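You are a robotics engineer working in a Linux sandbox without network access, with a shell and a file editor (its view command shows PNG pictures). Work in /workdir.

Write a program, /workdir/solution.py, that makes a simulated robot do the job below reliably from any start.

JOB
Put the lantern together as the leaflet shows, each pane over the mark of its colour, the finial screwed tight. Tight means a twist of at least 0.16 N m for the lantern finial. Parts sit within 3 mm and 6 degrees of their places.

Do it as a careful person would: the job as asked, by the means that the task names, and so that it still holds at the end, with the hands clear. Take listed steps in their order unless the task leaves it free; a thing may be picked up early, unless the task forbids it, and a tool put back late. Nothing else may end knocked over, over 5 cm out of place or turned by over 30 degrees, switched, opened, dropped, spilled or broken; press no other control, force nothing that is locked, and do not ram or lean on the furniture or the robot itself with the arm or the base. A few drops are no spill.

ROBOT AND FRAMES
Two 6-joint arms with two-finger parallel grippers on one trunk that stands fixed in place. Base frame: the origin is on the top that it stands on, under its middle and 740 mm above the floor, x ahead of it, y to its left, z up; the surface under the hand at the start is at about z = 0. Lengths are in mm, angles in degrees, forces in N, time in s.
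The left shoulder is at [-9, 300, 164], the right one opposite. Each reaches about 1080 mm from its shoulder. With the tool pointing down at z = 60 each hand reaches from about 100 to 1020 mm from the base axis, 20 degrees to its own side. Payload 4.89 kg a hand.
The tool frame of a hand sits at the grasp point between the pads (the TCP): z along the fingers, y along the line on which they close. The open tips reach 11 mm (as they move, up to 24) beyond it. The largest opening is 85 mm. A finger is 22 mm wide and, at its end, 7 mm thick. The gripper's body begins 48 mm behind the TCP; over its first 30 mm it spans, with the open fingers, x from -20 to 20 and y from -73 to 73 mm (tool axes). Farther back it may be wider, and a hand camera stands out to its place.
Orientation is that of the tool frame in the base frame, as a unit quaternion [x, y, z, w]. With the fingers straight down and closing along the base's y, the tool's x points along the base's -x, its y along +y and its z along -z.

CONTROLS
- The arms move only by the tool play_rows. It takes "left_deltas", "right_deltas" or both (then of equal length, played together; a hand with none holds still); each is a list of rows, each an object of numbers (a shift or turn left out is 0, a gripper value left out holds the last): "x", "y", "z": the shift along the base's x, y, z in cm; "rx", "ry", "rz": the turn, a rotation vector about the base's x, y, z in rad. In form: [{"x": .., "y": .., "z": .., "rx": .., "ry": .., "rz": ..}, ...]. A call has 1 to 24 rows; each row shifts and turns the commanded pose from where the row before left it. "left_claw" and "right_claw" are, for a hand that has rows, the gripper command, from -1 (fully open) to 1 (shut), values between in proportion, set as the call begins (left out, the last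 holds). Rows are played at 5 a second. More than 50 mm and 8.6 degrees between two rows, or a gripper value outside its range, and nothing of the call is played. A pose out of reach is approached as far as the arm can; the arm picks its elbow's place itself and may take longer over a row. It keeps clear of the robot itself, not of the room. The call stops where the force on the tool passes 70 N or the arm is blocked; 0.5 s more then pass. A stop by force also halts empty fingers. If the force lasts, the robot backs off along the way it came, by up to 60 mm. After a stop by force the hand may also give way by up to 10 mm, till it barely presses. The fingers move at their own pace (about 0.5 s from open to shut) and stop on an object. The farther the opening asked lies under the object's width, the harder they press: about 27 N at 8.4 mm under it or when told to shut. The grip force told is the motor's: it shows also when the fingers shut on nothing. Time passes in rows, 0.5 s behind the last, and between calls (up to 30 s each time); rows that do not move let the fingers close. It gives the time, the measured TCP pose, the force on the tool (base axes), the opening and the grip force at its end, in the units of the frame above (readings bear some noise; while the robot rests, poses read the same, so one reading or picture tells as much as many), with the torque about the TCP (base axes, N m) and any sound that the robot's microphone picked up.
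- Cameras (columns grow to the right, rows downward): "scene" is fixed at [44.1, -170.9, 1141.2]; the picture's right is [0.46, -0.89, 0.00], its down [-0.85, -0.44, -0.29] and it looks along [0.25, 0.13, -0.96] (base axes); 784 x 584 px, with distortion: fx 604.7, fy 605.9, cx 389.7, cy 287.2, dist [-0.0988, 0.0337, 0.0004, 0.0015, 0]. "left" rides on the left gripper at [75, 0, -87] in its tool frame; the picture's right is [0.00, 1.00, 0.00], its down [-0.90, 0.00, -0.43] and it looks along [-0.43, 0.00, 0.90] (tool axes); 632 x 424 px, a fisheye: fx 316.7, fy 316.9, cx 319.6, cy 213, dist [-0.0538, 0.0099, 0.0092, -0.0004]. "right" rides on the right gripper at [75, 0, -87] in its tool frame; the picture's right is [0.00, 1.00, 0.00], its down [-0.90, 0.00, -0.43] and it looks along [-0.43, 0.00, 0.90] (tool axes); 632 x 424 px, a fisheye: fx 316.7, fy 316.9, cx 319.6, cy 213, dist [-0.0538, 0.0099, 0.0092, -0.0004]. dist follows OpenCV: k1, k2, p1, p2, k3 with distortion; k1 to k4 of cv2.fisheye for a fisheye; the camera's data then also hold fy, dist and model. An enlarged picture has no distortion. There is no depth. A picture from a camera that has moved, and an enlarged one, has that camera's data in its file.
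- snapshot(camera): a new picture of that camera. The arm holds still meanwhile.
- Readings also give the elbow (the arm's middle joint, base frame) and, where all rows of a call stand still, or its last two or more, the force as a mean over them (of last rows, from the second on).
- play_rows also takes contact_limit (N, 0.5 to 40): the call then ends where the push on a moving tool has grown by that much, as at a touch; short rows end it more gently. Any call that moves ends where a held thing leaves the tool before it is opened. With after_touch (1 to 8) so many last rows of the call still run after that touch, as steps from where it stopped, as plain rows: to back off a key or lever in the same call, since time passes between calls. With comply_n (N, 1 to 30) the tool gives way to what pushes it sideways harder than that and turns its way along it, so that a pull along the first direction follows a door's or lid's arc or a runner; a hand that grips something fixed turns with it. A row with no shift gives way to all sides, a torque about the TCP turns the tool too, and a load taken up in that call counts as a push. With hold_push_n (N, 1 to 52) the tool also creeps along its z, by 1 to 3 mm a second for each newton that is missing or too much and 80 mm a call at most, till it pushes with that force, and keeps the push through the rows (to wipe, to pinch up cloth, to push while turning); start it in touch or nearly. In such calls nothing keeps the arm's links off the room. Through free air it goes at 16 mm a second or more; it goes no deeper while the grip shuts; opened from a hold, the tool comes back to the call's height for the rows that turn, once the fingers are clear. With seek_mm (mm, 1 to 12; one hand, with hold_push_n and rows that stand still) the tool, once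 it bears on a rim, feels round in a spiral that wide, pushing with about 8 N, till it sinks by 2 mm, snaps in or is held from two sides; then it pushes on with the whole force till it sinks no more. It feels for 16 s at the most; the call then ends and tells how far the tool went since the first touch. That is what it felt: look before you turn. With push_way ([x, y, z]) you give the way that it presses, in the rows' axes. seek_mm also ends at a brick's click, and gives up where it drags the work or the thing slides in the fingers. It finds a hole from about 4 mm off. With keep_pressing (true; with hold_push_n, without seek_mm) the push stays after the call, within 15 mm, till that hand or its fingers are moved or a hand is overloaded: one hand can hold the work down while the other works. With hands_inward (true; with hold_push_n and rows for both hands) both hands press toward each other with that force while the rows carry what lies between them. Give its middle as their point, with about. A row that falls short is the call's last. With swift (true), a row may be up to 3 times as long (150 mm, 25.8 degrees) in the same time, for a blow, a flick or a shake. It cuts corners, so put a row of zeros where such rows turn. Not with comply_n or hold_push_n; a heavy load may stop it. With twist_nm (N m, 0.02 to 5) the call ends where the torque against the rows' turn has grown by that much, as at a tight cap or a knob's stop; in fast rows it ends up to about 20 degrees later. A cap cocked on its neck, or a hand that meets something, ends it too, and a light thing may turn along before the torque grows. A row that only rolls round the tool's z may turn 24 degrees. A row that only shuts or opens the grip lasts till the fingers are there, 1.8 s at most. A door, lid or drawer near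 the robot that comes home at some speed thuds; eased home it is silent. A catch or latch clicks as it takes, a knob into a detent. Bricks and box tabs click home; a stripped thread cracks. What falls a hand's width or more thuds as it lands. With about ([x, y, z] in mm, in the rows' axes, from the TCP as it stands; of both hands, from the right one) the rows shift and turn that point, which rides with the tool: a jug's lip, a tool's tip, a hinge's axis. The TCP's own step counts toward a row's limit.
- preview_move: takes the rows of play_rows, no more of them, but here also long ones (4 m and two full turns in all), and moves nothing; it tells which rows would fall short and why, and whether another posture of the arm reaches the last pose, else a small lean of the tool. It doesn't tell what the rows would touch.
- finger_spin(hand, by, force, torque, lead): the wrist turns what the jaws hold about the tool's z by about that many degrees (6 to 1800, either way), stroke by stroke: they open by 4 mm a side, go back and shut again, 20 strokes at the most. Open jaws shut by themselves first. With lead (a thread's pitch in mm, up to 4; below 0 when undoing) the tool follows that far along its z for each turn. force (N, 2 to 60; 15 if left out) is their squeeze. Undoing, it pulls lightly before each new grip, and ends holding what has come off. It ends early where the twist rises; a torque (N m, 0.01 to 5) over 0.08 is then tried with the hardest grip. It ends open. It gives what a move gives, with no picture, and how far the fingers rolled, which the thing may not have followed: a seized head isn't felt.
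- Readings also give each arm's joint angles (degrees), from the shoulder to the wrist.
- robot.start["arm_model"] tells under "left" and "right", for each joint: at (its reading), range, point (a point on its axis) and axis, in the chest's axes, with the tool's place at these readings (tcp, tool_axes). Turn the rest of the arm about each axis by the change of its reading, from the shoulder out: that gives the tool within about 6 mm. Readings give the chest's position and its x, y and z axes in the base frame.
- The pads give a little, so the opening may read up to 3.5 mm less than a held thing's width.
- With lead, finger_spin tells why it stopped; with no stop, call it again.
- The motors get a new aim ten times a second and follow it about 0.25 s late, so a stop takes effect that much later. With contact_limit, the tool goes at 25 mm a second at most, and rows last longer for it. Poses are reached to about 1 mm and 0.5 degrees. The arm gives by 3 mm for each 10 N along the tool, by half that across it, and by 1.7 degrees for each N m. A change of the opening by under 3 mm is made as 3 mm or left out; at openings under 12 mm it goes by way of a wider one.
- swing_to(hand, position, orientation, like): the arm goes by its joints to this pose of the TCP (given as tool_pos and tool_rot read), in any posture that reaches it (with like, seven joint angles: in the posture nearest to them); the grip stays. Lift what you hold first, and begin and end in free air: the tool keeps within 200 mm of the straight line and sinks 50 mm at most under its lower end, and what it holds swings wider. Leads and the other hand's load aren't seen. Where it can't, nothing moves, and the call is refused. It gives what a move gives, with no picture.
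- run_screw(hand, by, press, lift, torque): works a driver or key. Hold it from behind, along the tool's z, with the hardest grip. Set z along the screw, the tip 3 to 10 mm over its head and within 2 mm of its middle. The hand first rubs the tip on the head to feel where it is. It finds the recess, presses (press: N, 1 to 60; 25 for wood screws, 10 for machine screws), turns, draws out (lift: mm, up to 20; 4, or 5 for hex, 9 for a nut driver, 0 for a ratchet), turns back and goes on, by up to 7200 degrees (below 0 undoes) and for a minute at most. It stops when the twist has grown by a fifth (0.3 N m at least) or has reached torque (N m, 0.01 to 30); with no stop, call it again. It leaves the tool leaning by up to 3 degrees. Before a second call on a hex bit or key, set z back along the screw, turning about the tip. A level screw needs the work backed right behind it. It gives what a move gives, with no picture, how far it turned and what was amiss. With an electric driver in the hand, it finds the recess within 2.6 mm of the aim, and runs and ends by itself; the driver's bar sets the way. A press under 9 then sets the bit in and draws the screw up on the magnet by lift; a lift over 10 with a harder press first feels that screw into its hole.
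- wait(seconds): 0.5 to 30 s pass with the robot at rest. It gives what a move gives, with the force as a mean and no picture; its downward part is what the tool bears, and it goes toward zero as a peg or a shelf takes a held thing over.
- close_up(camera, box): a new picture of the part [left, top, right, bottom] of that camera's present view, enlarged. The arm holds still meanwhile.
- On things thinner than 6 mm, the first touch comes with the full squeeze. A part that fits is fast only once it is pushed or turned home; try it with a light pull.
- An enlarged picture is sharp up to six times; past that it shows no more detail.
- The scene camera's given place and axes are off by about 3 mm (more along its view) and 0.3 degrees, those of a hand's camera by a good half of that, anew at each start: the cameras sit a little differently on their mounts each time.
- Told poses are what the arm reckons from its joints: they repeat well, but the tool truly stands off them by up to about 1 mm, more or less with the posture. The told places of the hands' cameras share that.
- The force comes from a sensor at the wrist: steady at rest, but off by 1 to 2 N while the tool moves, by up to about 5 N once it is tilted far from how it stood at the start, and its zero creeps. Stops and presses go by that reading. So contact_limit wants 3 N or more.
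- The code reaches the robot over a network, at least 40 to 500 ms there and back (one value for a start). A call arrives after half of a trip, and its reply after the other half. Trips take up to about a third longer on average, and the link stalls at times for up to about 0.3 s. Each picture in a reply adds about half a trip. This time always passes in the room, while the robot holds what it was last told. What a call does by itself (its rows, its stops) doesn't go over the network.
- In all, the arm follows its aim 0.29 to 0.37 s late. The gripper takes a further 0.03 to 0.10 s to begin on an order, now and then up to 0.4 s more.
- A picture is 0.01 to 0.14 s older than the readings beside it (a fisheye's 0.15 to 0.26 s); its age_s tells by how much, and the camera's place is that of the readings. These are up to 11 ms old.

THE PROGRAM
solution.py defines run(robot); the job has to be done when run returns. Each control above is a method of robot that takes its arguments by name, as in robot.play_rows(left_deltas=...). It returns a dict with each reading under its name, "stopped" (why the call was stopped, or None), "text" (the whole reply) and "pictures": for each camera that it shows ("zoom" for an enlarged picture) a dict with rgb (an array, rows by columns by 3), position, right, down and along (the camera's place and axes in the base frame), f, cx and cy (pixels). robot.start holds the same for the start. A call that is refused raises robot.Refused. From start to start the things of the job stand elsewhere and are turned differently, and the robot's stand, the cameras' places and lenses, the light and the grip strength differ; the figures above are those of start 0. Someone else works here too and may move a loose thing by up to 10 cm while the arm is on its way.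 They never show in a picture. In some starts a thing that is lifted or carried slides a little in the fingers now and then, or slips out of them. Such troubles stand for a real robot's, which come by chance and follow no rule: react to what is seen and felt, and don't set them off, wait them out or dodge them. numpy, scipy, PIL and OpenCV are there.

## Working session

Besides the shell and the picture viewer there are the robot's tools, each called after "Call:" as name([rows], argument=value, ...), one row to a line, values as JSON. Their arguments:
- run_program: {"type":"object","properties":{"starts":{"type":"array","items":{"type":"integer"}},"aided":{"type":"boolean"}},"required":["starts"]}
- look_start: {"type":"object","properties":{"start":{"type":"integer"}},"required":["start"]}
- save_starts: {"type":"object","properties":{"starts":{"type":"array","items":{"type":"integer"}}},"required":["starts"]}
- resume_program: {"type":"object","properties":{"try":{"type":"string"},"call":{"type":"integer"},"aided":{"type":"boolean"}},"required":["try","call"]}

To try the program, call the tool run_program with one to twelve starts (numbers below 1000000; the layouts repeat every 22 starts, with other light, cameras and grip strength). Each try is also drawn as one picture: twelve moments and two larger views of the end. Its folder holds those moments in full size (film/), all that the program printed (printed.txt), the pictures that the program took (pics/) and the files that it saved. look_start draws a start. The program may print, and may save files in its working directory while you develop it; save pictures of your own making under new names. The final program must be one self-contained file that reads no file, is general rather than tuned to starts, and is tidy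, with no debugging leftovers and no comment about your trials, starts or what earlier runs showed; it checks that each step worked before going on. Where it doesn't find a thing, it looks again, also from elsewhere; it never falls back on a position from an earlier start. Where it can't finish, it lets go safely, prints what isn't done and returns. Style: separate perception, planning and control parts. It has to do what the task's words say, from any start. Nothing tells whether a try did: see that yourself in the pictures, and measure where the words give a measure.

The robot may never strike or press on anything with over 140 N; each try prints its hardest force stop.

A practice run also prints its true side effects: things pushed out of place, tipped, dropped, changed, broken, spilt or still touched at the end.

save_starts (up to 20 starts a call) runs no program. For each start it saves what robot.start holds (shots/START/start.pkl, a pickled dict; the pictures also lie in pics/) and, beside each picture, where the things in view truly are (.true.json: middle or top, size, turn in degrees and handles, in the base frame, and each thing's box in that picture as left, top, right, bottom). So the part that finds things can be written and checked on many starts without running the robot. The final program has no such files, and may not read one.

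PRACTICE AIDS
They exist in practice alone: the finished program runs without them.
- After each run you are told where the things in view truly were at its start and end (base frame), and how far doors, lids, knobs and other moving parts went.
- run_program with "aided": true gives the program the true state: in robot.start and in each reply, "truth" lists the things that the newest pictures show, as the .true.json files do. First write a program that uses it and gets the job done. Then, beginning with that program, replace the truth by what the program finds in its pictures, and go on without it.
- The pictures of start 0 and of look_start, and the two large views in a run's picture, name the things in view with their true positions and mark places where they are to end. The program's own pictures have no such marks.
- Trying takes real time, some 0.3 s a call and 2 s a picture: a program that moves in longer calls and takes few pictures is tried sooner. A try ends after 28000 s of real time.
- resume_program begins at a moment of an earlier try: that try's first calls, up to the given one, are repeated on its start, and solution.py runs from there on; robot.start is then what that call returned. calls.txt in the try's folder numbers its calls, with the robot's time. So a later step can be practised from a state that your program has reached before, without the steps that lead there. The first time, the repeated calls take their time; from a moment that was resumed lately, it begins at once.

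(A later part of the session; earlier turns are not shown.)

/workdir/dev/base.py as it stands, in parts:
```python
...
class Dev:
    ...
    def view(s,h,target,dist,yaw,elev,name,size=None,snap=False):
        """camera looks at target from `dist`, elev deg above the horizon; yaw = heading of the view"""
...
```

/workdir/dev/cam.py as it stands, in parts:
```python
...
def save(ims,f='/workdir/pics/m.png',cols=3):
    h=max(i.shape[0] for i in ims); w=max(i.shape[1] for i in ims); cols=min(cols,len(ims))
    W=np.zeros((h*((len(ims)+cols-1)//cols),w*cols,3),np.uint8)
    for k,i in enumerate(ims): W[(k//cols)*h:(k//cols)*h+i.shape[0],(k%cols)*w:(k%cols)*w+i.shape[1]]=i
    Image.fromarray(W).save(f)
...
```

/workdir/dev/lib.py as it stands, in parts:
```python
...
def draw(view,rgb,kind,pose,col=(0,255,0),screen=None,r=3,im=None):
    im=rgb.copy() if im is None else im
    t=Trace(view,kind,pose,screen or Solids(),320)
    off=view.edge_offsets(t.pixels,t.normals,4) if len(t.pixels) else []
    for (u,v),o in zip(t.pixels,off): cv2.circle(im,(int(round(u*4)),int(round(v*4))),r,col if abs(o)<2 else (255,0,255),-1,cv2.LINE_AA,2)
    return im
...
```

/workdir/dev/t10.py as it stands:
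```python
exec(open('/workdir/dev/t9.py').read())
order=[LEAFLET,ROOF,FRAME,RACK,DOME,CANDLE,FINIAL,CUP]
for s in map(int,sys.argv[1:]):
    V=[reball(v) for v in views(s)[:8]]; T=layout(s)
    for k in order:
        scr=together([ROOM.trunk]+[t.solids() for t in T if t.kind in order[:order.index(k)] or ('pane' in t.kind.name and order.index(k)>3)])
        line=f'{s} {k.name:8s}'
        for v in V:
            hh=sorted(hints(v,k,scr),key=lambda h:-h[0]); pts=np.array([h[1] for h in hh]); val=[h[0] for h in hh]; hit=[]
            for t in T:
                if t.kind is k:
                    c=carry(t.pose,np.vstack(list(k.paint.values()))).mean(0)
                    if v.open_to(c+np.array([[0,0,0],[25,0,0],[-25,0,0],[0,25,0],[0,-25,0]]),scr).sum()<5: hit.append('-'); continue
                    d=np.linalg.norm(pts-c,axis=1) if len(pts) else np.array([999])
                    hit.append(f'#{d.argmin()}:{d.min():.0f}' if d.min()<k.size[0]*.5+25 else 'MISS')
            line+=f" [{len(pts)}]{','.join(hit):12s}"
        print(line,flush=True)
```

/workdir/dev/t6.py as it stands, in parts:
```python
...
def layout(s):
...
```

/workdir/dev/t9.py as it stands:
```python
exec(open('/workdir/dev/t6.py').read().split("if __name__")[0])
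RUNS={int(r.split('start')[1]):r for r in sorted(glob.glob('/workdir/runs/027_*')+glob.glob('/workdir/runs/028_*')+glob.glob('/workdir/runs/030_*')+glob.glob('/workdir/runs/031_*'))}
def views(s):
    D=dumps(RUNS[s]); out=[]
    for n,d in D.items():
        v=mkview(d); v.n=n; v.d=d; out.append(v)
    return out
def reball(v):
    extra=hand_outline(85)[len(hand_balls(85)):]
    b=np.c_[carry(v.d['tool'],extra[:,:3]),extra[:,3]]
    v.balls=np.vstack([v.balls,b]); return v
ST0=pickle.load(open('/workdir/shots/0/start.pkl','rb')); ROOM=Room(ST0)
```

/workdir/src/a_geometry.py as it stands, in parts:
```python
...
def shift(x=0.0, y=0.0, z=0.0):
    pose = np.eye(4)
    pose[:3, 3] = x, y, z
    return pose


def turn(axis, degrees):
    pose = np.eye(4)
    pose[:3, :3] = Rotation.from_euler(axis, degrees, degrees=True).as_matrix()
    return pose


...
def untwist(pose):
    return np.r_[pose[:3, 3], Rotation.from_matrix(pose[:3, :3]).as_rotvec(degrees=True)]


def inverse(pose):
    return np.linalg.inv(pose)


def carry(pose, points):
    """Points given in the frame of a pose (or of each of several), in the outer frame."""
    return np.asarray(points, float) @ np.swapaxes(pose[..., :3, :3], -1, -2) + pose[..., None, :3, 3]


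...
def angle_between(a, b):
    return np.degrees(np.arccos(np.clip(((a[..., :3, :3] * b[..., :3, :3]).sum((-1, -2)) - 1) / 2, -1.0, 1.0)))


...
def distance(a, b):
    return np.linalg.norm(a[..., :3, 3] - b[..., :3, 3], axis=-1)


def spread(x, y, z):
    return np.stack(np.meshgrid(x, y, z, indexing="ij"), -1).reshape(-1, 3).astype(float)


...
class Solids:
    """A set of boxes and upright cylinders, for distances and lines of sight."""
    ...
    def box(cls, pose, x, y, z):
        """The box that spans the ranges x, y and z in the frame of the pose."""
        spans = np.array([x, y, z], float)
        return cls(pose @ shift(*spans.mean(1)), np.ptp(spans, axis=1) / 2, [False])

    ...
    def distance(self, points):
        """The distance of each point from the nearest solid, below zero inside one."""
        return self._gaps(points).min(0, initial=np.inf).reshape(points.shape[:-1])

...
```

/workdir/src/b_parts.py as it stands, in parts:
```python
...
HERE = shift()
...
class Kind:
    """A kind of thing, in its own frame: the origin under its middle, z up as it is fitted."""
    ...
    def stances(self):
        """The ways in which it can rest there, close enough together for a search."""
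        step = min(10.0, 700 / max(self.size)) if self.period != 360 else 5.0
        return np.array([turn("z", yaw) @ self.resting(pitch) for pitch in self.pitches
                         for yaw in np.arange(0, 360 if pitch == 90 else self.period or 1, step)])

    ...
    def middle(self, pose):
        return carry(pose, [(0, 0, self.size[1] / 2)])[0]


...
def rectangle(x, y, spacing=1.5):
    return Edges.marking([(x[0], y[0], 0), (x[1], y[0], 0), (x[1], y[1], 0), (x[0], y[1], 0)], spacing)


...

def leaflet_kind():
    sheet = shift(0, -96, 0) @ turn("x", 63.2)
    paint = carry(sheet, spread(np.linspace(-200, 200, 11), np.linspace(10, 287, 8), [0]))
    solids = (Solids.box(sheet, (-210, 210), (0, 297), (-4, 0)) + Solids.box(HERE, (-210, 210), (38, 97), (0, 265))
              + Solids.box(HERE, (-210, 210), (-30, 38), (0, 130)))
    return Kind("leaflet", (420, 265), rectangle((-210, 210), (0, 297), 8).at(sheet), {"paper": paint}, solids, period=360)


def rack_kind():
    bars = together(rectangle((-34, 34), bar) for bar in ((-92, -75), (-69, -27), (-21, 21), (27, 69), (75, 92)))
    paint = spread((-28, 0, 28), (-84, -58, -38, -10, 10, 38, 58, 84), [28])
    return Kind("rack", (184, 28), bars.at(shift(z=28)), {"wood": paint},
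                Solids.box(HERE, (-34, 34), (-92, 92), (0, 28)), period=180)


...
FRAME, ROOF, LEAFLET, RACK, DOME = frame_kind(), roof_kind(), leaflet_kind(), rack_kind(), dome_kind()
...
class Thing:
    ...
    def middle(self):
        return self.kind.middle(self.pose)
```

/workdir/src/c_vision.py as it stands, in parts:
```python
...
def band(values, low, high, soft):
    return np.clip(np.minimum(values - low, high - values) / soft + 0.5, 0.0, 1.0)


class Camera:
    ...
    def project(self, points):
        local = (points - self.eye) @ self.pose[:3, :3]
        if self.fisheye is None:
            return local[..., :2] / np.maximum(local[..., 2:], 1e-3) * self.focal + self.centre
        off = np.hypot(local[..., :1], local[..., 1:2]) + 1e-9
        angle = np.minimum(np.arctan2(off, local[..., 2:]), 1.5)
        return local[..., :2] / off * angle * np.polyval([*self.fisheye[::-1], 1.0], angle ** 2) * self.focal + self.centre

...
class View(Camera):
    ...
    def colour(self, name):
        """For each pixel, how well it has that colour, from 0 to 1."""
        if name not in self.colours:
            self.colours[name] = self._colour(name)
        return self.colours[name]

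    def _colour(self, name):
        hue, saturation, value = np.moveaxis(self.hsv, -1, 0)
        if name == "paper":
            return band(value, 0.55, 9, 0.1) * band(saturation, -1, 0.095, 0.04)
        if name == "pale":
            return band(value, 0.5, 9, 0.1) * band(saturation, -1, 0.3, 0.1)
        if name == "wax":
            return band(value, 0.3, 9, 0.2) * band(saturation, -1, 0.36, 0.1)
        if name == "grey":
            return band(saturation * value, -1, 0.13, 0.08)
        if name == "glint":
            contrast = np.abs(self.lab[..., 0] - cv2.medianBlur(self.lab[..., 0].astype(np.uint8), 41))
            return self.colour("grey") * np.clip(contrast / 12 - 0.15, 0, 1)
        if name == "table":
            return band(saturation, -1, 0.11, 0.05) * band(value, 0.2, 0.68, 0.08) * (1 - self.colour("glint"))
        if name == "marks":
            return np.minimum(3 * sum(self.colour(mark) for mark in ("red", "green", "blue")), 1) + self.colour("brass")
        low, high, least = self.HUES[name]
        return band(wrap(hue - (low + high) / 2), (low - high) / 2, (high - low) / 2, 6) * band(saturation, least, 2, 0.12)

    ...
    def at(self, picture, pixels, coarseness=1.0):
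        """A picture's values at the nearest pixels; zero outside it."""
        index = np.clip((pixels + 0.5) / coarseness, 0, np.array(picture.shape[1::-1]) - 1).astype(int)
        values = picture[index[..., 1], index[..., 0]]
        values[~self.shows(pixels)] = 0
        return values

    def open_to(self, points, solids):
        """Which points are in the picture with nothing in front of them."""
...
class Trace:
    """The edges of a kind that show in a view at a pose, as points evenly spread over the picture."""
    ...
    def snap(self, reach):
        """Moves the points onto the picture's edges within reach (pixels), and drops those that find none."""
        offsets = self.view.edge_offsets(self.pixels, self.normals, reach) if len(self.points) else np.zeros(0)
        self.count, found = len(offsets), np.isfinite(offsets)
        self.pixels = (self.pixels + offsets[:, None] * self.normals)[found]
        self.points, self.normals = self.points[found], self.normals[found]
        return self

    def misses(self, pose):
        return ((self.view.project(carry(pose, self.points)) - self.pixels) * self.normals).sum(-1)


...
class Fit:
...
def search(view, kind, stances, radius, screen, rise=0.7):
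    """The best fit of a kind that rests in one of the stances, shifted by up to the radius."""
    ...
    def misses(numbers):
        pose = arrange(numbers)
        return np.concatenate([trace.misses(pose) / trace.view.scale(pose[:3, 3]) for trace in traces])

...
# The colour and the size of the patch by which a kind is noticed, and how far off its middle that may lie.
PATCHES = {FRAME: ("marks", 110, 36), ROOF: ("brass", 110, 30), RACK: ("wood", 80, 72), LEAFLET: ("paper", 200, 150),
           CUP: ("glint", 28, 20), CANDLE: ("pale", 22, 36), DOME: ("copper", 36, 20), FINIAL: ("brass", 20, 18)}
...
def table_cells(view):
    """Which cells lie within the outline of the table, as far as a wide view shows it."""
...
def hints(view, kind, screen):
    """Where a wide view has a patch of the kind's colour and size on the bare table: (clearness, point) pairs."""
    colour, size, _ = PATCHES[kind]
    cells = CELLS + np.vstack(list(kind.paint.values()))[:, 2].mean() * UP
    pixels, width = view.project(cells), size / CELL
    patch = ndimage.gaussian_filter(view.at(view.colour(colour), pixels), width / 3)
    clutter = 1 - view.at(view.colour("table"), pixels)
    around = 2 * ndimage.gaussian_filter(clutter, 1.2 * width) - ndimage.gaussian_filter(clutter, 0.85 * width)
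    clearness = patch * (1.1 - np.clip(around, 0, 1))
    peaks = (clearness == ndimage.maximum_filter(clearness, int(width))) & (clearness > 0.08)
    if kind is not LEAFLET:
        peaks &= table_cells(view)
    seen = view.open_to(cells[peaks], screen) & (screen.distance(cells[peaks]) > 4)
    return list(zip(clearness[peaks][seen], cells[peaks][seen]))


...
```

```bash
cd /workdir && python3 - <<'E'
def sub(f,a,b,c=1):
    s=open(f).read(); assert s.count(a)>=1,(f,a); open(f,'w').write(s.replace(a,b) if c==0 else s.replace(a,b,c))
f='src/c_vision.py'
s=open(f).read()
a=s.index('        if name == "paper":'); b=s.index('        if name == "marks":')
s=s[:a]+'''        if name == "paper":
            return band(value, 0.58, 9, 0.1) * band(saturation, -1, 0.095, 0.04)
        if name == "wax":
            return band(value, 0.3, 9, 0.2) * band(saturation, -1, 0.36, 0.1)
        if name == "grey":
            return band(saturation * value, -1, 0.13, 0.08)
        if name in ("lighter", "darker"):
            contrast = self.lab[..., 0] - cv2.medianBlur(self.lab[..., 0].astype(np.uint8), 41)
            return np.clip((contrast if name == "lighter" else -contrast) / 12 - 0.15, 0, 1)
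        if name == "pale":
            return self.colour("lighter") * self.colour("wax") * band(value, 0.5, 9, 0.1)
        if name == "glint":
            return (self.colour("lighter") + self.colour("darker")) * self.colour("grey")
        if name == "table":
            return band(saturation, -1, 0.11, 0.05) * band(value, 0.2, 0.66, 0.08) * (1 - self.colour("glint"))
'''+s[b:]
open(f,'w').write(s)
sub(f,'("paper", 200, 150)','("paper", 360, 150)')
sub('dev/t10.py','    for k in order:\n','    for k in [KINDS[n] for n in os.environ["K"].split()]:\n')
sub('dev/t10.py','order=[','import os\norder=[')
E
export K="candle leaflet"; (python3 dev/t10.py 22 23 24 25 26 27 28 30 31 32 > /tmp/o1 & python3 dev/t10.py 33 34 35 36 37 38 39 40 41 42 43 > /tmp/o2; wait); cat /tmp/o1 /tmp/o2 | sed 's/  */ /g' | sort -k2,2 -s
```

```text
22 candle [11]#2:36 [5]- [10]- [26]#0:8 [11]- [18]#0:12 [27]- [20]#0:11 
23 candle [9]#0:21 [9]- [20]#0:21 [12]#0:4 [8]- [3]#1:11 [28]#0:24 [6]#0:13 
24 candle [7]- [3]- [6]- [24]#0:12 [4]- [33]#0:14 [8]- [21]#0:14 
25 candle [9]- [13]#0:3 [22]#1:31 [21]#0:9 [12]- [17]#0:11 [16]#1:37 [20]#0:4 
26 candle [8]- [5]- [6]- [31]- [2]- [19]- [13]MISS [17]- 
27 candle [7]- [9]#0:16 [19]#0:36 [14]#0:11 [23]- [5]#0:17 [26]- [23]#0:14 
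28 candle [9]- [9]- [27]#1:12 [8]#0:6 [21]- [8]#0:9 [18]- [16]#0:9 
30 candle [9]#0:25 [8]#0:4 [26]#0:25 [27]#0:3 [23]- [9]#0:8 [28]#0:22 [18]#0:8 
31 candle [10]#0:24 [10]#0:3 [10]#0:29 [21]#0:3 [9]- [11]#0:4 [29]- [16]#0:8 
32 candle [9]#0:29 [13]#0:10 [15]#0:33 [2]#0:15 [11]- [3]#0:14 [17]#0:37 [8]- 
33 candle [8]#0:20 [7]#0:4 [23]#0:20 [20]#0:5 [21]- [16]#0:5 [23]#0:21 [29]#0:9 
34 candle [8]- [5]- [8]- [20]#0:18 [6]- [19]#0:26 [19]- [14]- 
35 candle [7]- [13]#0:2 [23]MISS [12]#0:5 [16]- [12]#0:10 [27]- [29]#0:2 
36 candle [8]- [9]- [12]#3:36 [14]#0:12 [12]- [9]#1:16 [18]MISS [11]#2:16 
37 candle [10]#0:25 [10]#0:2 [12]#0:21 [23]#0:2 [2]- [22]#0:6 [15]- [17]#0:4 
38 candle [6]- [14]- [18]- [13]#0:8 [15]- [12]#0:12 [16]- [21]#0:19 
39 candle [4]- [9]#0:9 [26]MISS [17]#0:6 [22]- [18]#0:10 [7]- [37]#0:1 
40 candle [7]- [10]- [17]- [18]#0:7 [9]- [12]#0:14 [17]- [15]#0:5 
41 candle [6]- [10]#0:2 [13]- [8]- [12]- [9]#0:4 [14]- [27]#0:8 
42 candle [7]- [8]#0:8 [17]#2:17 [5]#0:8 [13]- [17]#0:10 [12]- [21]#0:13 
43 candle [7]#0:25 [10]#0:4 [18]#0:25 [34]#0:1 [7]- [28]#0:1 [32]- [31]#0:8 
22 leaflet [1]#0:97 [1]#0:181 [0]- [1]- [1]#0:195 [0]- [1]#0:187 [1]#0:183 
23 leaflet [1]#0:116 [1]#0:83 [0]- [0]- [0]- [0]- [1]#0:105 [0]MISS 
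24 leaflet [1]#0:88 [1]#0:87 [0]- [2]#1:38 [0]MISS [1]- [1]#0:146 [1]#0:63 
25 leaflet [1]#0:169 [1]#0:167 [0]- [0]- [0]- [1]- [1]- [1]#0:160 
26 leaflet [1]MISS [1]#0:223 [0]- [1]MISS [1]- [1]- [0]MISS [1]- 
27 leaflet [0]MISS [0]MISS [2]- [0]- [0]- [1]#0:218 [0]MISS [1]#0:200 
28 leaflet [0]MISS [1]#0:207 [2]#1:17 [0]- [1]- [0]- [1]#0:163 [1]#0:203 
30 leaflet [1]MISS [1]#0:197 [0]- [0]- [1]- [0]- [1]- [0]MISS 
31 leaflet [1]#0:46 [1]#0:175 [0]- [0]- [1]#0:185 [1]- [1]#0:192 [1]#0:175 
32 leaflet [1]#0:230 [1]MISS [1]#0:14 [0]- [0]MISS [0]- [1]#0:120 [1]#0:96 
33 leaflet [1]MISS [1]#0:229 [1]- [0]- [0]- [0]- [1]#0:89 [0]MISS 
34 leaflet [1]#0:71 [1]#0:82 [0]- [0]- [1]#0:90 [1]- [1]#0:57 [1]#0:82 
35 leaflet [1]#0:63 [1]#0:159 [2]#1:150 [0]- [1]- [1]#0:124 [2]#0:43 [2]#0:77 
36 leaflet [1]MISS [1]MISS [0]- [0]- [0]- [1]- [0]- [1]#0:154 
37 leaflet [1]MISS [1]#0:231 [0]- [1]#0:71 [1]- [1]- [1]MISS [1]#0:108 
38 leaflet [1]#0:167 [1]#0:174 [0]- [0]- [0]- [1]- [1]#0:129 [1]#0:166 
39 leaflet [1]#0:130 [1]MISS [2]- [0]- [0]- [1]MISS [1]#0:66 [1]#0:134 
40 leaflet [1]MISS [1]#0:216 [0]- [1]- [0]- [1]- [1]#0:222 [1]#0:201 
41 leaflet [2]#0:80 [1]#0:210 [1]- [0]- [1]- [1]#0:205 [1]- [1]MISS 
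42 leaflet [1]#0:207 [1]- [1]- [0]- [0]- [1]#0:197 [1]#0:182 [1]#0:27 
43 leaflet [1]MISS [1]#0:207 [0]- [3]#0:60 [0]- [1]#0:146 [1]#0:112 [1]#0:85 
```

```bash
cd /workdir && python3 - <<'E'
def sub(f,a,b,c=1):
    s=open(f).read(); assert s.count(a)>=1,(f,a); open(f,'w').write(s.replace(a,b) if c==0 else s.replace(a,b,c))
f='src/c_vision.py'
s=open(f).read()
a=s.index('    patch = ndimage.gaussian_filter(view.at(view.colour(colour)'); b=s.index('    seen = view.open_to(cells[peaks]')
s=s[:a]+'''    clearness = ndimage.gaussian_filter(view.at(view.colour(colour), pixels), width / 3, mode="constant")
    if kind is not LEAFLET:
        clutter = 1 - view.at(view.colour("table"), pixels)
        around = 2 * ndimage.gaussian_filter(clutter, 1.2 * width) - ndimage.gaussian_filter(clutter, 0.85 * width)
        clearness *= 1.1 - np.clip(around, 0, 1)
    peaks = (clearness == ndimage.maximum_filter(clearness, int(width))) & (clearness > 0.08)
    peaks &= kind is LEAFLET or table_cells(view)
'''+s[b:]
open(f,'w').write(s)
sub(f,'("paper", 360, 150)','("paper", 300, 150)')
E
cat > dev/t11.py <<'E'
exec(open('/workdir/dev/t9.py').read())
for s in map(int,sys.argv[1:]):
    V=[reball(v) for v in views(s)[:8]]; T=layout(s); L=[t for t in T if t.kind is LEAFLET][0]
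    line=f'{s} '; t0=time.time(); c=0
    for i,v in enumerate(V):
        for cl,p in sorted(hints(v,LEAFLET,ROOM.trunk),key=lambda h:-h[0])[:2]:
            f=search(v,LEAFLET,shift(*p[:2])@LEAFLET.stances(),150,ROOM.trunk); c+=1
            e=distance(f.pose,L.pose); a=angle_between(f.pose,L.pose)
            if f.good or e<20: line+=f"| v{i} {'ok' if e<12 and a<3 else 'WRONG'} e{e:.0f} s{f.support:.2f} p{f.paint:.2f} v{f.share:.2f} "
    print(line,f'{(time.time()-t0)/c:.1f}s',flush=True)
E
(python3 dev/t11.py 22 23 24 25 26 27 28 30 31 32 > /tmp/o1 & python3 dev/t11.py 33 34 35 36 37 38 39 40 41 42 43 > /tmp/o2; wait); cat /tmp/o1 /tmp/o2
```

```text
22 | v0 ok e3 s0.78 p0.69 v0.86 | v1 WRONG e15 s0.50 p0.71 v0.88 | v3 ok e3 s0.66 p0.62 v0.64 | v4 ok e5 s0.72 p0.76 v0.58 | v6 ok e5 s0.60 p0.69 v0.91 | v7 ok e5 s0.55 p0.76 v0.77  0.8s
23 | v0 WRONG e16 s0.64 p0.73 v0.98 | v1 WRONG e13 s0.41 p0.72 v1.00 | v6 WRONG e17 s0.59 p0.63 v0.81  0.8s
24 | v0 ok e1 s0.64 p0.64 v0.93 | v1 WRONG e16 s0.48 p0.69 v0.74 | v3 ok e4 s0.60 p0.55 v0.74 | v4 ok e4 s0.66 p0.34 v0.65 | v6 ok e1 s0.54 p0.51 v0.92 | v7 WRONG e34 s0.65 p0.72 v0.47  0.7s
25 | v0 ok e2 s0.62 p0.66 v0.93 | v1 ok e3 s0.65 p0.68 v0.93 | v3 ok e5 s0.96 p0.44 v0.22 | v5 WRONG e18 s0.69 p0.69 v0.53 | v7 WRONG e15 s0.51 p0.64 v0.87  0.8s
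26 | v0 ok e3 s0.69 p0.72 v0.93 | v1 WRONG e15 s0.77 p0.80 v0.57 | v3 ok e7 s0.70 p0.67 v0.74 | v4 WRONG e13 s0.77 p0.69 v0.47 | v6 WRONG e20 s0.61 p0.30 v0.96  0.8s
27 | v0 ok e1 s0.59 p0.68 v0.99 | v1 ok e2 s0.71 p0.73 v0.87 | v2 ok e2 s0.95 p0.62 v0.34 | v4 ok e4 s0.48 p0.82 v0.43 | v5 ok e3 s0.76 p0.76 v0.48 | v6 ok e3 s0.62 p0.73 v0.82 | v7 ok e6 s0.61 p0.75 v0.91  0.8s
28 | v0 ok e9 s0.57 p0.70 v0.94 | v1 ok e6 s0.60 p0.62 v0.74 | v2 ok e3 s0.89 p0.63 v0.43 | v4 ok e4 s0.79 p0.73 v0.38 | v5 WRONG e55 s0.85 p0.71 v0.36 | v6 ok e2 s0.60 p0.64 v0.90 | v7 ok e9 s0.49 p0.61 v0.87  0.8s
30 | v0 ok e4 s0.53 p0.67 v0.95 | v2 ok e3 s0.85 p0.53 v0.34 | v4 ok e1 s0.72 p0.74 v0.44 | v6 ok e12 s0.62 p0.60 v0.82 | v7 ok e10 s0.66 p0.64 v0.63  0.8s
31 | v0 ok e3 s0.74 p0.70 v0.89 | v1 WRONG e15 s0.61 p0.75 v0.93 | v3 ok e5 s0.94 p0.61 v0.27 | v4 ok e6 s0.76 p0.68 v0.51 | v5 WRONG e16 s0.64 p0.71 v0.51 | v6 ok e5 s0.62 p0.73 v0.94 | v7 ok e10 s0.43 p0.64 v0.78  0.9s
32 | v0 WRONG e9 s0.47 p0.66 v1.00 | v1 ok e10 s0.62 p0.66 v0.90 | v2 WRONG e25 s0.90 p0.58 v0.28 | v4 ok e11 s0.31 p0.42 v0.66 | v6 WRONG e19 s0.51 p0.62 v0.95  0.9s
33 | v0 WRONG e15 s0.63 p0.72 v0.97 | v1 ok e2 s0.62 p0.70 v1.00 | v5 WRONG e150 s0.75 p0.58 v0.38 | v6 WRONG e20 s0.49 p0.71 v0.78 | v7 WRONG e12 s0.49 p0.70 v0.74  0.8s
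34 | v0 ok e2 s0.71 p0.67 v0.88 | v1 WRONG e13 s0.47 p0.68 v0.77 | v4 ok e2 s0.71 p0.56 v0.67 | v6 WRONG e12 s0.55 p0.47 v0.77 | v7 WRONG e37 s0.65 p0.64 v0.48  0.7s
35 | v0 WRONG e21 s0.53 p0.68 v0.82 | v1 ok e11 s0.57 p0.69 v0.94 | v2 ok e11 s0.41 p0.67 v0.79 | v5 WRONG e15 s0.62 p0.67 v0.66 | v6 WRONG e15 s0.67 p0.64 v0.78 | v7 WRONG e14 s0.44 p0.72 v0.90  0.8s
36 | v0 ok e1 s0.56 p0.62 v0.97 | v1 ok e8 s0.49 p0.65 v0.98 | v3 ok e1 s0.84 p0.44 v0.34 | v4 WRONG e138 s0.73 p0.55 v0.38 | v6 WRONG e15 s0.58 p0.33 v0.74  0.8s
37 | v0 ok e2 s0.63 p0.72 v0.92 | v1 WRONG e13 s0.51 p0.70 v0.98 | v3 ok e2 s0.95 p0.66 v0.38 | v4 WRONG e12 s0.76 p0.69 v0.48 | v6 WRONG e14 s0.52 p0.57 v1.00 | v7 WRONG e16 s0.49 p0.72 v0.90  0.8s
38 | v0 ok e2 s0.60 p0.70 v0.96 | v1 ok e8 s0.62 p0.68 v0.93 | v5 ok e8 s0.80 p0.73 v0.51 | v6 ok e7 s0.58 p0.70 v0.73 | v7 WRONG e12 s0.69 p0.67 v0.94  0.8s
39 | v0 WRONG e22 s0.58 p0.63 v0.80 | v1 ok e3 s0.59 p0.67 v0.93 | v2 WRONG e212 s0.52 p0.72 v0.77 | v3 ok e5 s0.94 p0.61 v0.26 | v5 WRONG e11 s0.48 p0.62 v0.66 | v6 ok e3 s0.69 p0.49 v0.69  0.7s
40 | v0 ok e3 s0.59 p0.68 v0.94 | v1 WRONG e13 s0.60 p0.75 v0.97 | v3 ok e2 s0.92 p0.59 v0.33 | v4 WRONG e121 s0.71 p0.54 v0.38 | v6 WRONG e19 s0.53 p0.62 v0.75 | v7 WRONG e17 s0.62 p0.67 v0.83  0.8s
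41 | v0 ok e5 s0.76 p0.66 v0.53 | v1 ok e9 s0.70 p0.68 v0.85 | v2 ok e2 s0.64 p0.59 v0.69 | v5 ok e7 s0.80 p0.82 v0.57 | v7 ok e6 s0.87 p0.71 v0.59  0.8s
42 | v0 ok e4 s0.67 p0.71 v0.92 | v1 ok e3 s0.76 p0.66 v0.83 | v2 ok e3 s0.90 p0.61 v0.43 | v5 ok e1 s0.75 p0.76 v0.65 | v6 ok e1 s0.62 p0.63 v0.78 | v7 ok e4 s0.92 p0.70 v0.48  0.7s
43 | v0 ok e4 s0.54 p0.70 v0.95 | v1 ok e8 s0.47 p0.69 v1.00 | v3 WRONG e60 s0.73 p0.58 v0.31 | v4 WRONG e111 s0.69 p0.61 v0.34 | v5 WRONG e7 s0.47 p0.74 v0.58 | v6 WRONG e19 s0.52 p0.73 v0.76 | v7 ok e2 s0.51 p0.67 v0.94  0.8s
```

```bash
cd /workdir && cat > /tmp/a.py <<'E'
exec(open('/workdir/dev/t9.py').read())
ims=[]
for s,k in ((23,0),(33,0),(35,0),(39,0),(31,1),(40,6)):
    v=reball(views(s)[k]); L=[t for t in layout(s) if t.kind is LEAFLET][0]
    cl,p=max(hints(v,LEAFLET,ROOM.trunk),key=lambda h:h[0])
    f=search(v,LEAFLET,shift(*p[:2])@LEAFLET.stances(),150,ROOM.trunk)
    print(s,untwist(inverse(L.pose)@f.pose).round(1))
    for pose in (f.pose,L.pose):
        im=draw(v,v.rgb,LEAFLET,pose,r=4)
        c=v.project(LEAFLET.middle(L.pose)).astype(int); c=np.clip(c,(160,130),(632-160,424-130))
        ims.append(cv2.resize(im[c[1]-130:c[1]+130,c[0]-160:c[0]+160],None,fx=1.5,fy=1.5,interpolation=cv2.INTER_CUBIC))
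rows=[np.hstack(ims[i:i+4]) for i in range(0,12,4)]
Image.fromarray(np.vstack(rows)).save('/workdir/pics/m.png')
E
python3 /tmp/a.py
```

```text
23 [ 1.9 15.9  0.4  0.   0.   0. ]
33 [-0.2 15.3  0.2  0.   0.   0.4]
35 [-16.8  12.4   0.    0.    0.    6.3]
39 [-6.  21.7  0.   0.   0.   7. ]
31 [ 0.3 14.7  0.1  0.   0.   1.2]
40 [-16.8   9.3   0.    0.    0.    5. ]
```

View /workdir/pics/m.png

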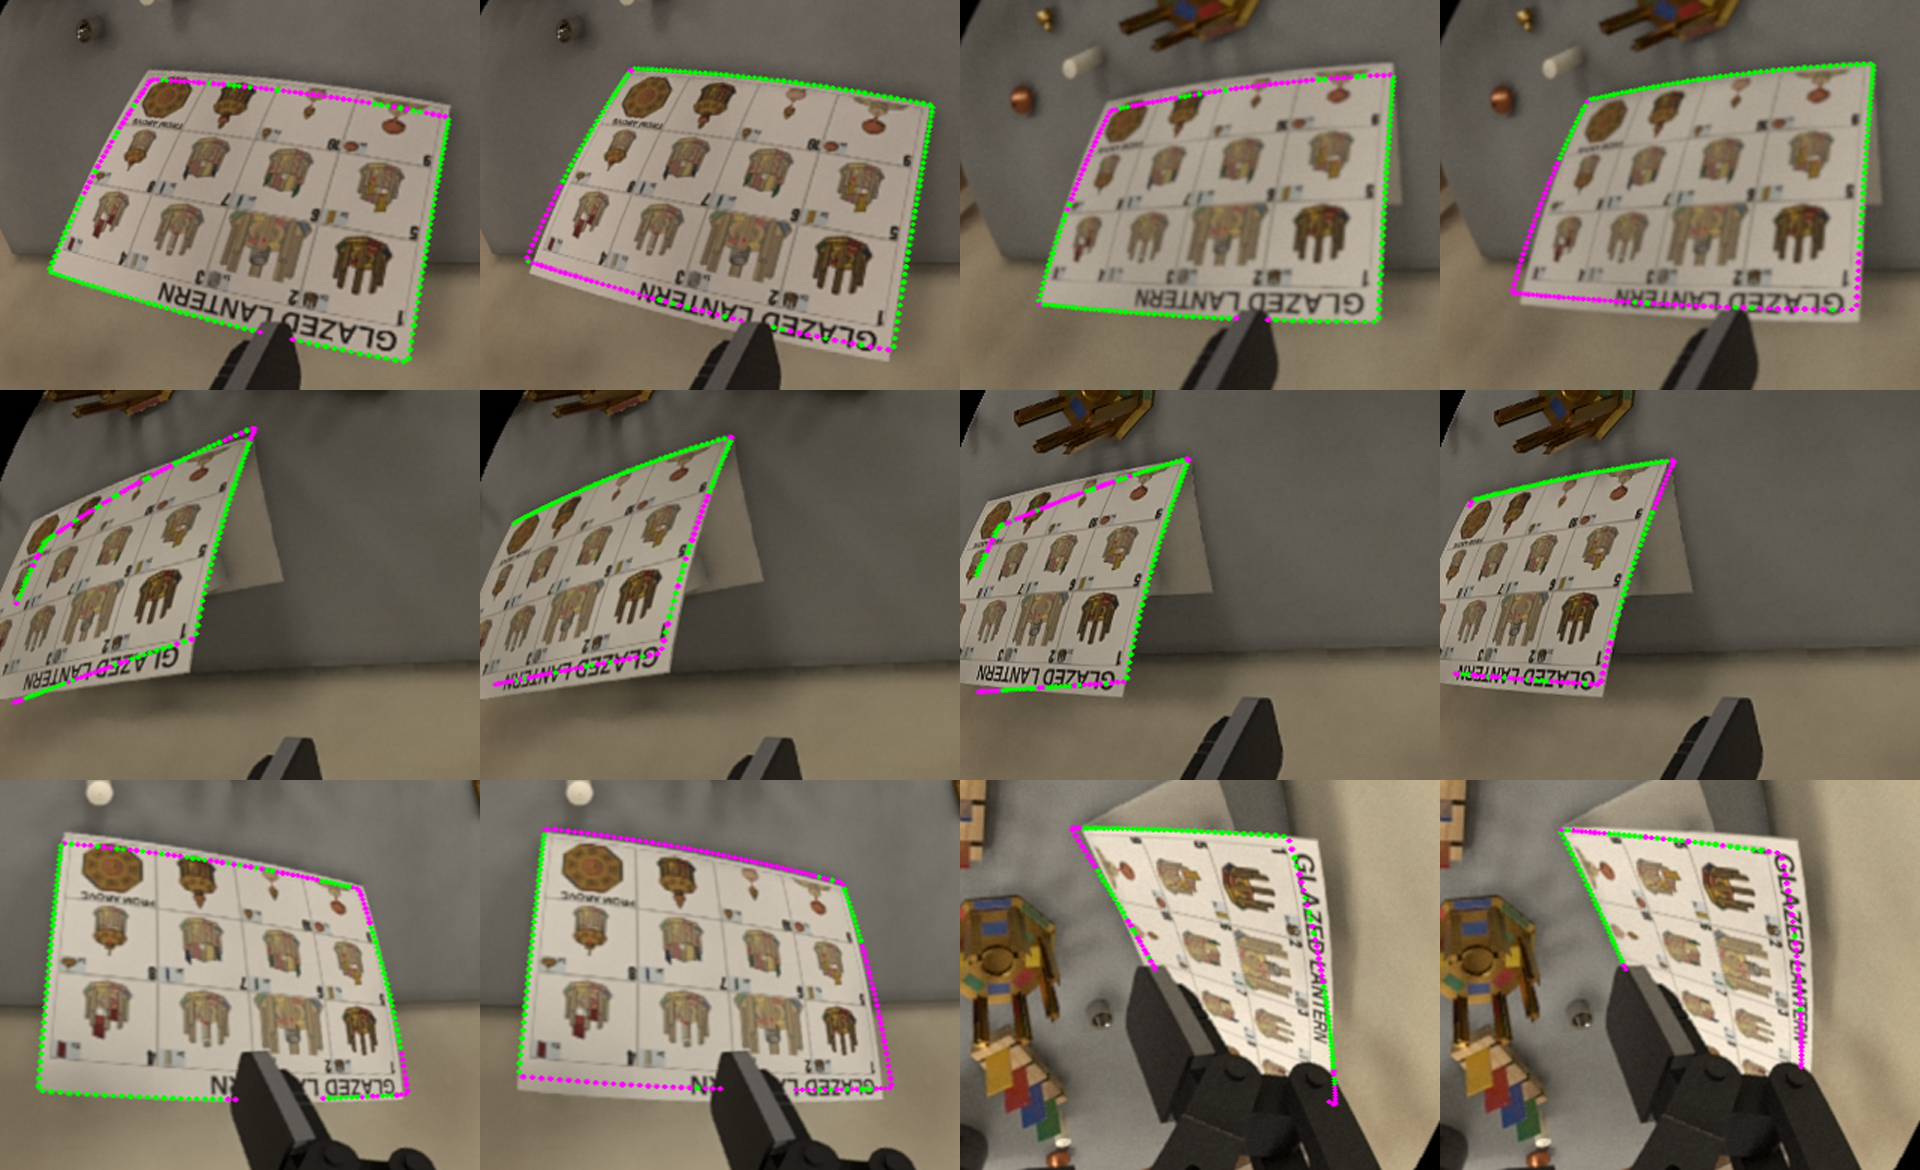

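```bash
cd /workdir && cat > /tmp/a.py <<'E'
exec(open('/workdir/dev/t9.py').read())
from scipy.optimize import least_squares
data=[]
for s in (22,23,24,25,27,30,31,33,35,37,38,40,42):
    L=[t for t in layout(s) if t.kind is LEAFLET][0]
    for k in (0,1,6,7):
        v=reball(views(s)[k]); v.hsv=None; data.append((v,L.pose))
def kind(p):
    y0,a,l,w=p
    sheet=shift(0,y0,0)@turn('x',a)
    return Kind('l',(420,265),rectangle((-w,w),(0,l),8).at(sheet),{},Solids(),period=360),sheet
p=np.array([-96,60.7,304,210.])
for reach in (6,4,3,3):
    K,sheet=kind(p); tr=[]
    for v,P in data:
        t=Trace(v,K,P,Solids(),200).snap(reach)
        loc=carry(inverse(sheet),t.points)/[p[3],p[2],1]; tr.append((t,P,loc))
    def res(q):
        _,sh=kind(q); out=[]
        for t,P,loc in tr:
            t.points=carry(sh,loc*[q[3],q[2],1]); out.append(t.misses(P))
        return np.concatenate(out)
    r=least_squares(res,p,loss='cauchy',f_scale=1.0); p=r.x; print(p.round(2),np.median(np.abs(r.fun)), p[2]*np.sin(np.radians(p[1])), p[0]+p[2]*np.cos(np.radians(p[1])))
E
python3 /tmp/a.py; grep -h -A12 '"leaflet"' shots/22/pics/000_scene.true.json | tr -d ' \n' | head -c 600
```

```text
[-96.27  60.44 304.75 210.65] 0.8325786949662259 265.0885373658866 54.064698219315986
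[-96.28  60.46 304.93 210.71] 0.8332422541673465 265.2981648606534 54.05107156038909
[-96.31  60.47 304.99 210.73] 0.8174749008721911 265.3712137046044 54.0099453084017
[-96.31  60.47 305.   210.73] 0.8189036736918476 265.38617760987677 54.001722472989414
{"time_s":0.0,"things":[{"name":"lanternframe","centre":[326.0,-89.0,58.0],"size":[156.0,156.0,116.0],"yaw":148.0,"tilt":0,"foot_top_z":[0.0,116.0],"box":[388,256,447,327]},{"name":"lanternpane","centre":[238.0,-290.0,58.0],"size":[40.0,4.0,91.0],"yaw":12.0,"tilt":0,"foot_top_z":[12.0,103.0],"box":[405,323,420,356]},{"name":"lanternpane","centre":[359.0,127.0,58.0],"size":[40.0,4.0,91.0],"yaw":11.0,"tilt":0,"foot_top_z":[12.0,103.0],"box":[391,232,404,259]},{"name":"lanternroof","centre":[186.0,239.0,61.0],"size":[146.0,146.0,121.0],"yaw":-156.0,"tilt":0,"foot_top_z":[0.0,121.0],"box":[303,238
```

```bash
cd /workdir && python3 - <<'E'
f='src/b_parts.py'
s=open(f).read()
a=s.index('def leaflet_kind'); b=s.index('def rack_kind')
s=s[:a]+'''def leaflet_kind():
    sheet, across = shift(0, -96.3, 0) @ turn("x", 60.5), (-217, 217)
    paint = carry(sheet, spread(np.linspace(-200, 200, 11), np.linspace(10, 295, 8), [0]))
    solids = (Solids.box(sheet, across, (0, 308), (-4, 6)) + Solids.box(HERE, across, (50, 102), (0, 270))
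              + Solids.box(HERE, across, (-25, 50), (0, 125)))
    return Kind("leaflet", (420, 265), rectangle((-210.7, 210.7), (0, 305), 8).at(sheet), {"paper": paint}, solids, period=360)


'''+s[b:]
open(f,'w').write(s)
E
sed -i 's/if f.good or e<20: line+=/if f.good: line+=/' dev/t11.py
(python3 dev/t11.py 22 23 24 25 26 27 28 30 31 32 > /tmp/o1 & python3 dev/t11.py 33 34 35 36 37 38 39 40 41 42 43 > /tmp/o2; wait); cat /tmp/o1 /tmp/o2
```

```text
22 | v0 ok e2 s0.98 p0.66 v0.86 | v1 ok e1 s1.00 p0.73 v0.87 | v4 ok e5 s1.00 p0.72 v0.57 | v6 ok e2 s1.00 p0.71 v0.79 | v7 ok e1 s0.94 p0.76 v0.76  0.7s
23 | v0 ok e3 s0.98 p0.66 v0.98 | v1 ok e3 s0.99 p0.71 v1.00 | v3 ok e2 s0.91 p0.49 v0.51 | v4 ok e4 s1.00 p0.64 v0.44 | v6 ok e1 s1.00 p0.61 v0.81 | v7 ok e2 s0.96 p0.60 v0.69  0.9s
24 | v0 ok e2 s0.98 p0.62 v0.93 | v1 ok e3 s0.99 p0.74 v0.71 | v3 ok e3 s0.98 p0.65 v0.72 | v6 ok e2 s0.96 p0.47 v0.89 | v7 ok e2 s0.98 p0.76 v0.68  0.8s
25 | v0 ok e3 s0.99 p0.62 v0.92 | v1 ok e2 s0.97 p0.68 v0.91 | v5 ok e2 s1.00 p0.75 v0.53 | v7 ok e2 s0.98 p0.60 v0.88  0.9s
26 | v0 ok e2 s0.98 p0.70 v0.93 | v1 ok e4 s0.98 p0.81 v0.61 | v3 WRONG e708 s0.52 p0.53 v0.67 | v3 ok e2 s0.88 p0.76 v0.73 | v4 ok e3 s0.99 p0.59 v0.48  0.9s
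27 | v0 ok e0 s0.99 p0.70 v0.96 | v1 ok e1 s0.99 p0.73 v0.86 | v2 ok e1 s0.96 p0.57 v0.33 | v4 ok e1 s0.99 p0.73 v0.44 | v5 ok e4 s1.00 p0.74 v0.47 | v6 ok e1 s0.98 p0.73 v0.81 | v7 ok e5 s0.99 p0.69 v0.82  0.8s
28 | v0 ok e3 s0.99 p0.73 v0.94 | v1 ok e4 s0.99 p0.68 v0.71 | v2 ok e3 s0.88 p0.61 v0.42 | v4 ok e2 s1.00 p0.70 v0.38 | v5 WRONG e55 s0.83 p0.78 v0.34 | v6 ok e2 s0.98 p0.65 v0.88 | v7 ok e5 s0.99 p0.68 v0.82  0.8s
30 | v0 ok e3 s0.99 p0.71 v0.94 | v1 ok e2 s1.00 p0.71 v0.98 | v4 ok e1 s0.99 p0.74 v0.44 | v6 ok e4 s0.98 p0.62 v0.81 | v7 ok e1 s0.92 p0.70 v0.65  0.8s
31 | v0 ok e4 s0.99 p0.67 v0.88 | v1 ok e4 s0.99 p0.72 v0.93 | v3 ok e4 s0.96 p0.61 v0.25 | v4 ok e6 s1.00 p0.72 v0.50 | v5 ok e1 s1.00 p0.68 v0.51 | v6 ok e3 s1.00 p0.72 v0.88 | v7 ok e4 s0.98 p0.61 v0.79  0.9s
32 | v0 ok e2 s1.00 p0.71 v1.00 | v1 ok e5 s0.93 p0.73 v0.83 | v2 ok e3 s0.90 p0.47 v0.31 | v6 ok e2 s0.99 p0.66 v0.95  0.9s
33 | v0 ok e1 s0.97 p0.69 v0.98 | v1 ok e1 s0.98 p0.68 v0.97 | v5 WRONG e151 s0.74 p0.58 v0.37 | v6 ok e2 s1.00 p0.67 v0.79 | v7 ok e1 s0.93 p0.70 v0.76  0.8s
34 | v0 ok e3 s0.99 p0.64 v0.86 | v1 ok e3 s1.00 p0.74 v0.72 | v4 ok e3 s1.00 p0.56 v0.67 | v6 ok e4 s1.00 p0.43 v0.78 | v7 ok e1 s0.89 p0.62 v0.62  0.8s
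35 | v0 ok e1 s1.00 p0.69 v0.72 | v1 ok e1 s1.00 p0.68 v0.93 | v2 ok e2 s0.95 p0.67 v0.76 | v5 ok e2 s1.00 p0.75 v0.65 | v6 ok e3 s0.91 p0.74 v0.78 | v7 ok e4 s0.98 p0.71 v0.90  0.8s
36 | v0 ok e4 s0.99 p0.64 v0.96 | v1 ok e3 s0.98 p0.62 v0.97 | v7 ok e2 s1.00 p0.49 v0.84  0.9s
37 | v0 ok e4 s0.99 p0.71 v0.87 | v1 ok e2 s0.99 p0.70 v0.98 | v3 ok e3 s0.93 p0.58 v0.38 | v4 ok e5 s1.00 p0.69 v0.48 | v5 ok e2 s1.00 p0.73 v0.46 | v6 ok e3 s0.99 p0.51 v1.00 | v7 ok e2 s0.99 p0.70 v0.87  0.8s
38 | v0 ok e2 s0.98 p0.69 v0.94 | v1 ok e2 s0.79 p0.69 v0.88 | v5 ok e3 s0.92 p0.73 v0.51 | v6 ok e3 s1.00 p0.65 v0.72 | v7 ok e6 s0.80 p0.64 v0.90  0.8s
39 | v0 ok e5 s0.98 p0.65 v0.72 | v1 ok e3 s0.99 p0.69 v0.93 | v2 WRONG e347 s0.57 p0.84 v0.65 | v3 ok e5 s0.94 p0.59 v0.26 | v5 ok e2 s1.00 p0.70 v0.65 | v6 ok e4 s0.85 p0.53 v0.70 | v7 ok e3 s1.00 p0.74 v0.72  0.8s
40 | v0 ok e3 s0.98 p0.70 v0.93 | v1 ok e2 s0.98 p0.76 v0.97 | v4 WRONG e126 s0.79 p0.60 v0.37 | v5 ok e3 s0.99 p0.64 v0.48 | v6 ok e2 s0.91 p0.62 v0.73 | v7 ok e3 s1.00 p0.63 v0.84  0.9s
41 | v0 ok e3 s0.91 p0.67 v0.50 | v1 ok e4 s0.86 p0.61 v0.85 | v2 ok e3 s0.99 p0.61 v0.67 | v5 ok e5 s1.00 p0.78 v0.56 | v7 ok e7 s0.99 p0.73 v0.57  0.9s
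42 | v0 ok e4 s0.98 p0.69 v0.90 | v1 ok e2 s1.00 p0.67 v0.83 | v2 ok e3 s0.95 p0.59 v0.43 | v5 ok e2 s1.00 p0.77 v0.64 | v6 ok e3 s0.96 p0.66 v0.74 | v7 ok e3 s1.00 p0.69 v0.46  0.8s
43 | v0 ok e2 s0.97 p0.71 v0.94 | v1 ok e3 s0.99 p0.73 v1.00 | v4 WRONG e104 s0.81 p0.58 v0.34 | v5 ok e3 s1.00 p0.83 v0.57 | v6 ok e2 s0.92 p0.75 v0.73 | v7 ok e2 s0.98 p0.75 v0.93  0.8s
```

```bash
cd /workdir
grep -l "left the tool" runs/*/log.txt runs/*/printed.txt 2>/dev/null; for f in $(grep -l "left the tool" runs/02[1-6]*/log.txt); do echo == $f; grep -B4 -A1 "left the tool" $f | cut -c1-170; done; for f in runs/020*/printed.txt; do echo == $f; grep -i -B1 "left the tool" $f | cut -c1-220; done | head -60
```

```text
runs/024_start2/log.txt
runs/026_start13/log.txt
runs/026_start4/log.txt
runs/020_start2/printed.txt
runs/020_start4/printed.txt
runs/020_start5/printed.txt
runs/020_start7/printed.txt
== runs/024_start2/log.txt
[240] PICK roof right at [187.0, 151.0, 62.0] tilt0 cost-7 q[64.0, 22.0, 106.0, 127.0, 90.0, 19.0] t=626
[243]   search roof [184.9, 151.5, 60.5] yaw44.9 lean0.0 s0.91 p0.95 v0.94 m622 GOOD pic243 err[-1.1, 0.5, -0.5] T(yaw0 tilt0)
[247]   feel right touched=False off[-0.1, 0.5, 0.0] F[0.1, 1.0, -0.2]
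[248]   grip 0 -> 40.0
[249]   STOP play_rows stopped in row 6 (right hand): the held thing left the tool; the commanded pose is now the measured one None
[249]   !slide Setback it slipped out of the fingers
== runs/026_start13/log.txt
[378]   measure finial [391.8, -60.0, 19.5] yaw-1.8 lean0.0 s0.79 p0.94 v0.93 m98 GOOD pic378 err[0.8, -0.0, -0.5] T(yaw1 tilt0)
[379]   slide off[-0.8, -0.1, 0.1] 0.19
[381]     feel left touched=False off[-0.5, -0.2, 0.8] F[-1.0, 0.0, -0.9]
[382]   grip 0 -> 26.0
[383]   STOP play_rows stopped in row 7 (left hand): the held thing left the tool; the commanded pose is now the measured one None
[383]   !slide Setback it slipped out of the fingers
== runs/026_start4/log.txt
[261]     slot blue pane [308.4, -303.6, 56.7] yaw28.1 lean6.2 s0.09 p0.08 v0.80 m-35 bad pic261 err[-38.6, 93.4, -1.3] T(yaw28 tilt0)
[262]   slide off[-0.3, 0.3, -0.4] 0.17
[264]     feel right touched=False off[0.2, -0.1, -0.7] F[-0.1, -0.3, -0.2]
[265]   grip 0 -> 4.0
[266]   STOP play_rows stopped in row 5 (right hand): the held thing left the tool; the commanded pose is now the measured one None
[266]   !slide Setback it slipped out of the fingers
== runs/020_start1/printed.txt
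== runs/020_start10/printed.txt
== runs/020_start2/printed.txt
['pane', 'dome'] dome#3.0 d=[  -0.8 -155.3  128.3   64. ] w=1.9 stopped in row 4 (right hand): the held thing left the tool; the commanded pose is now the measured one 
== runs/020_start3/printed.txt
== runs/020_start4/printed.txt
['pane', 'dome'] dome#1.0 d=[  99.  -124.2  130.2   41. ] w=0.0 stopped in row 4 (right hand): the held thing left the tool; the commanded pose is now the measured one 
== runs/020_start5/printed.txt
['pane', 'cup'] cup#3.0 d=[-29.7 -34.3 136.3  91. ] w=0.0 stopped in row 4 (left hand): the held thing left the tool; the commanded pose is now the measured one 
== runs/020_start6/printed.txt
== runs/020_start7/printed.txt
['pane', 'cup'] cup#2.0 d=[  0.8 -35.6 135.6  90. ] w=0.0 stopped in row 4 (right hand): the held thing left the tool; the commanded pose is now the measured one 
== runs/020_start8/printed.txt
== runs/020_start9/printed.txt
```

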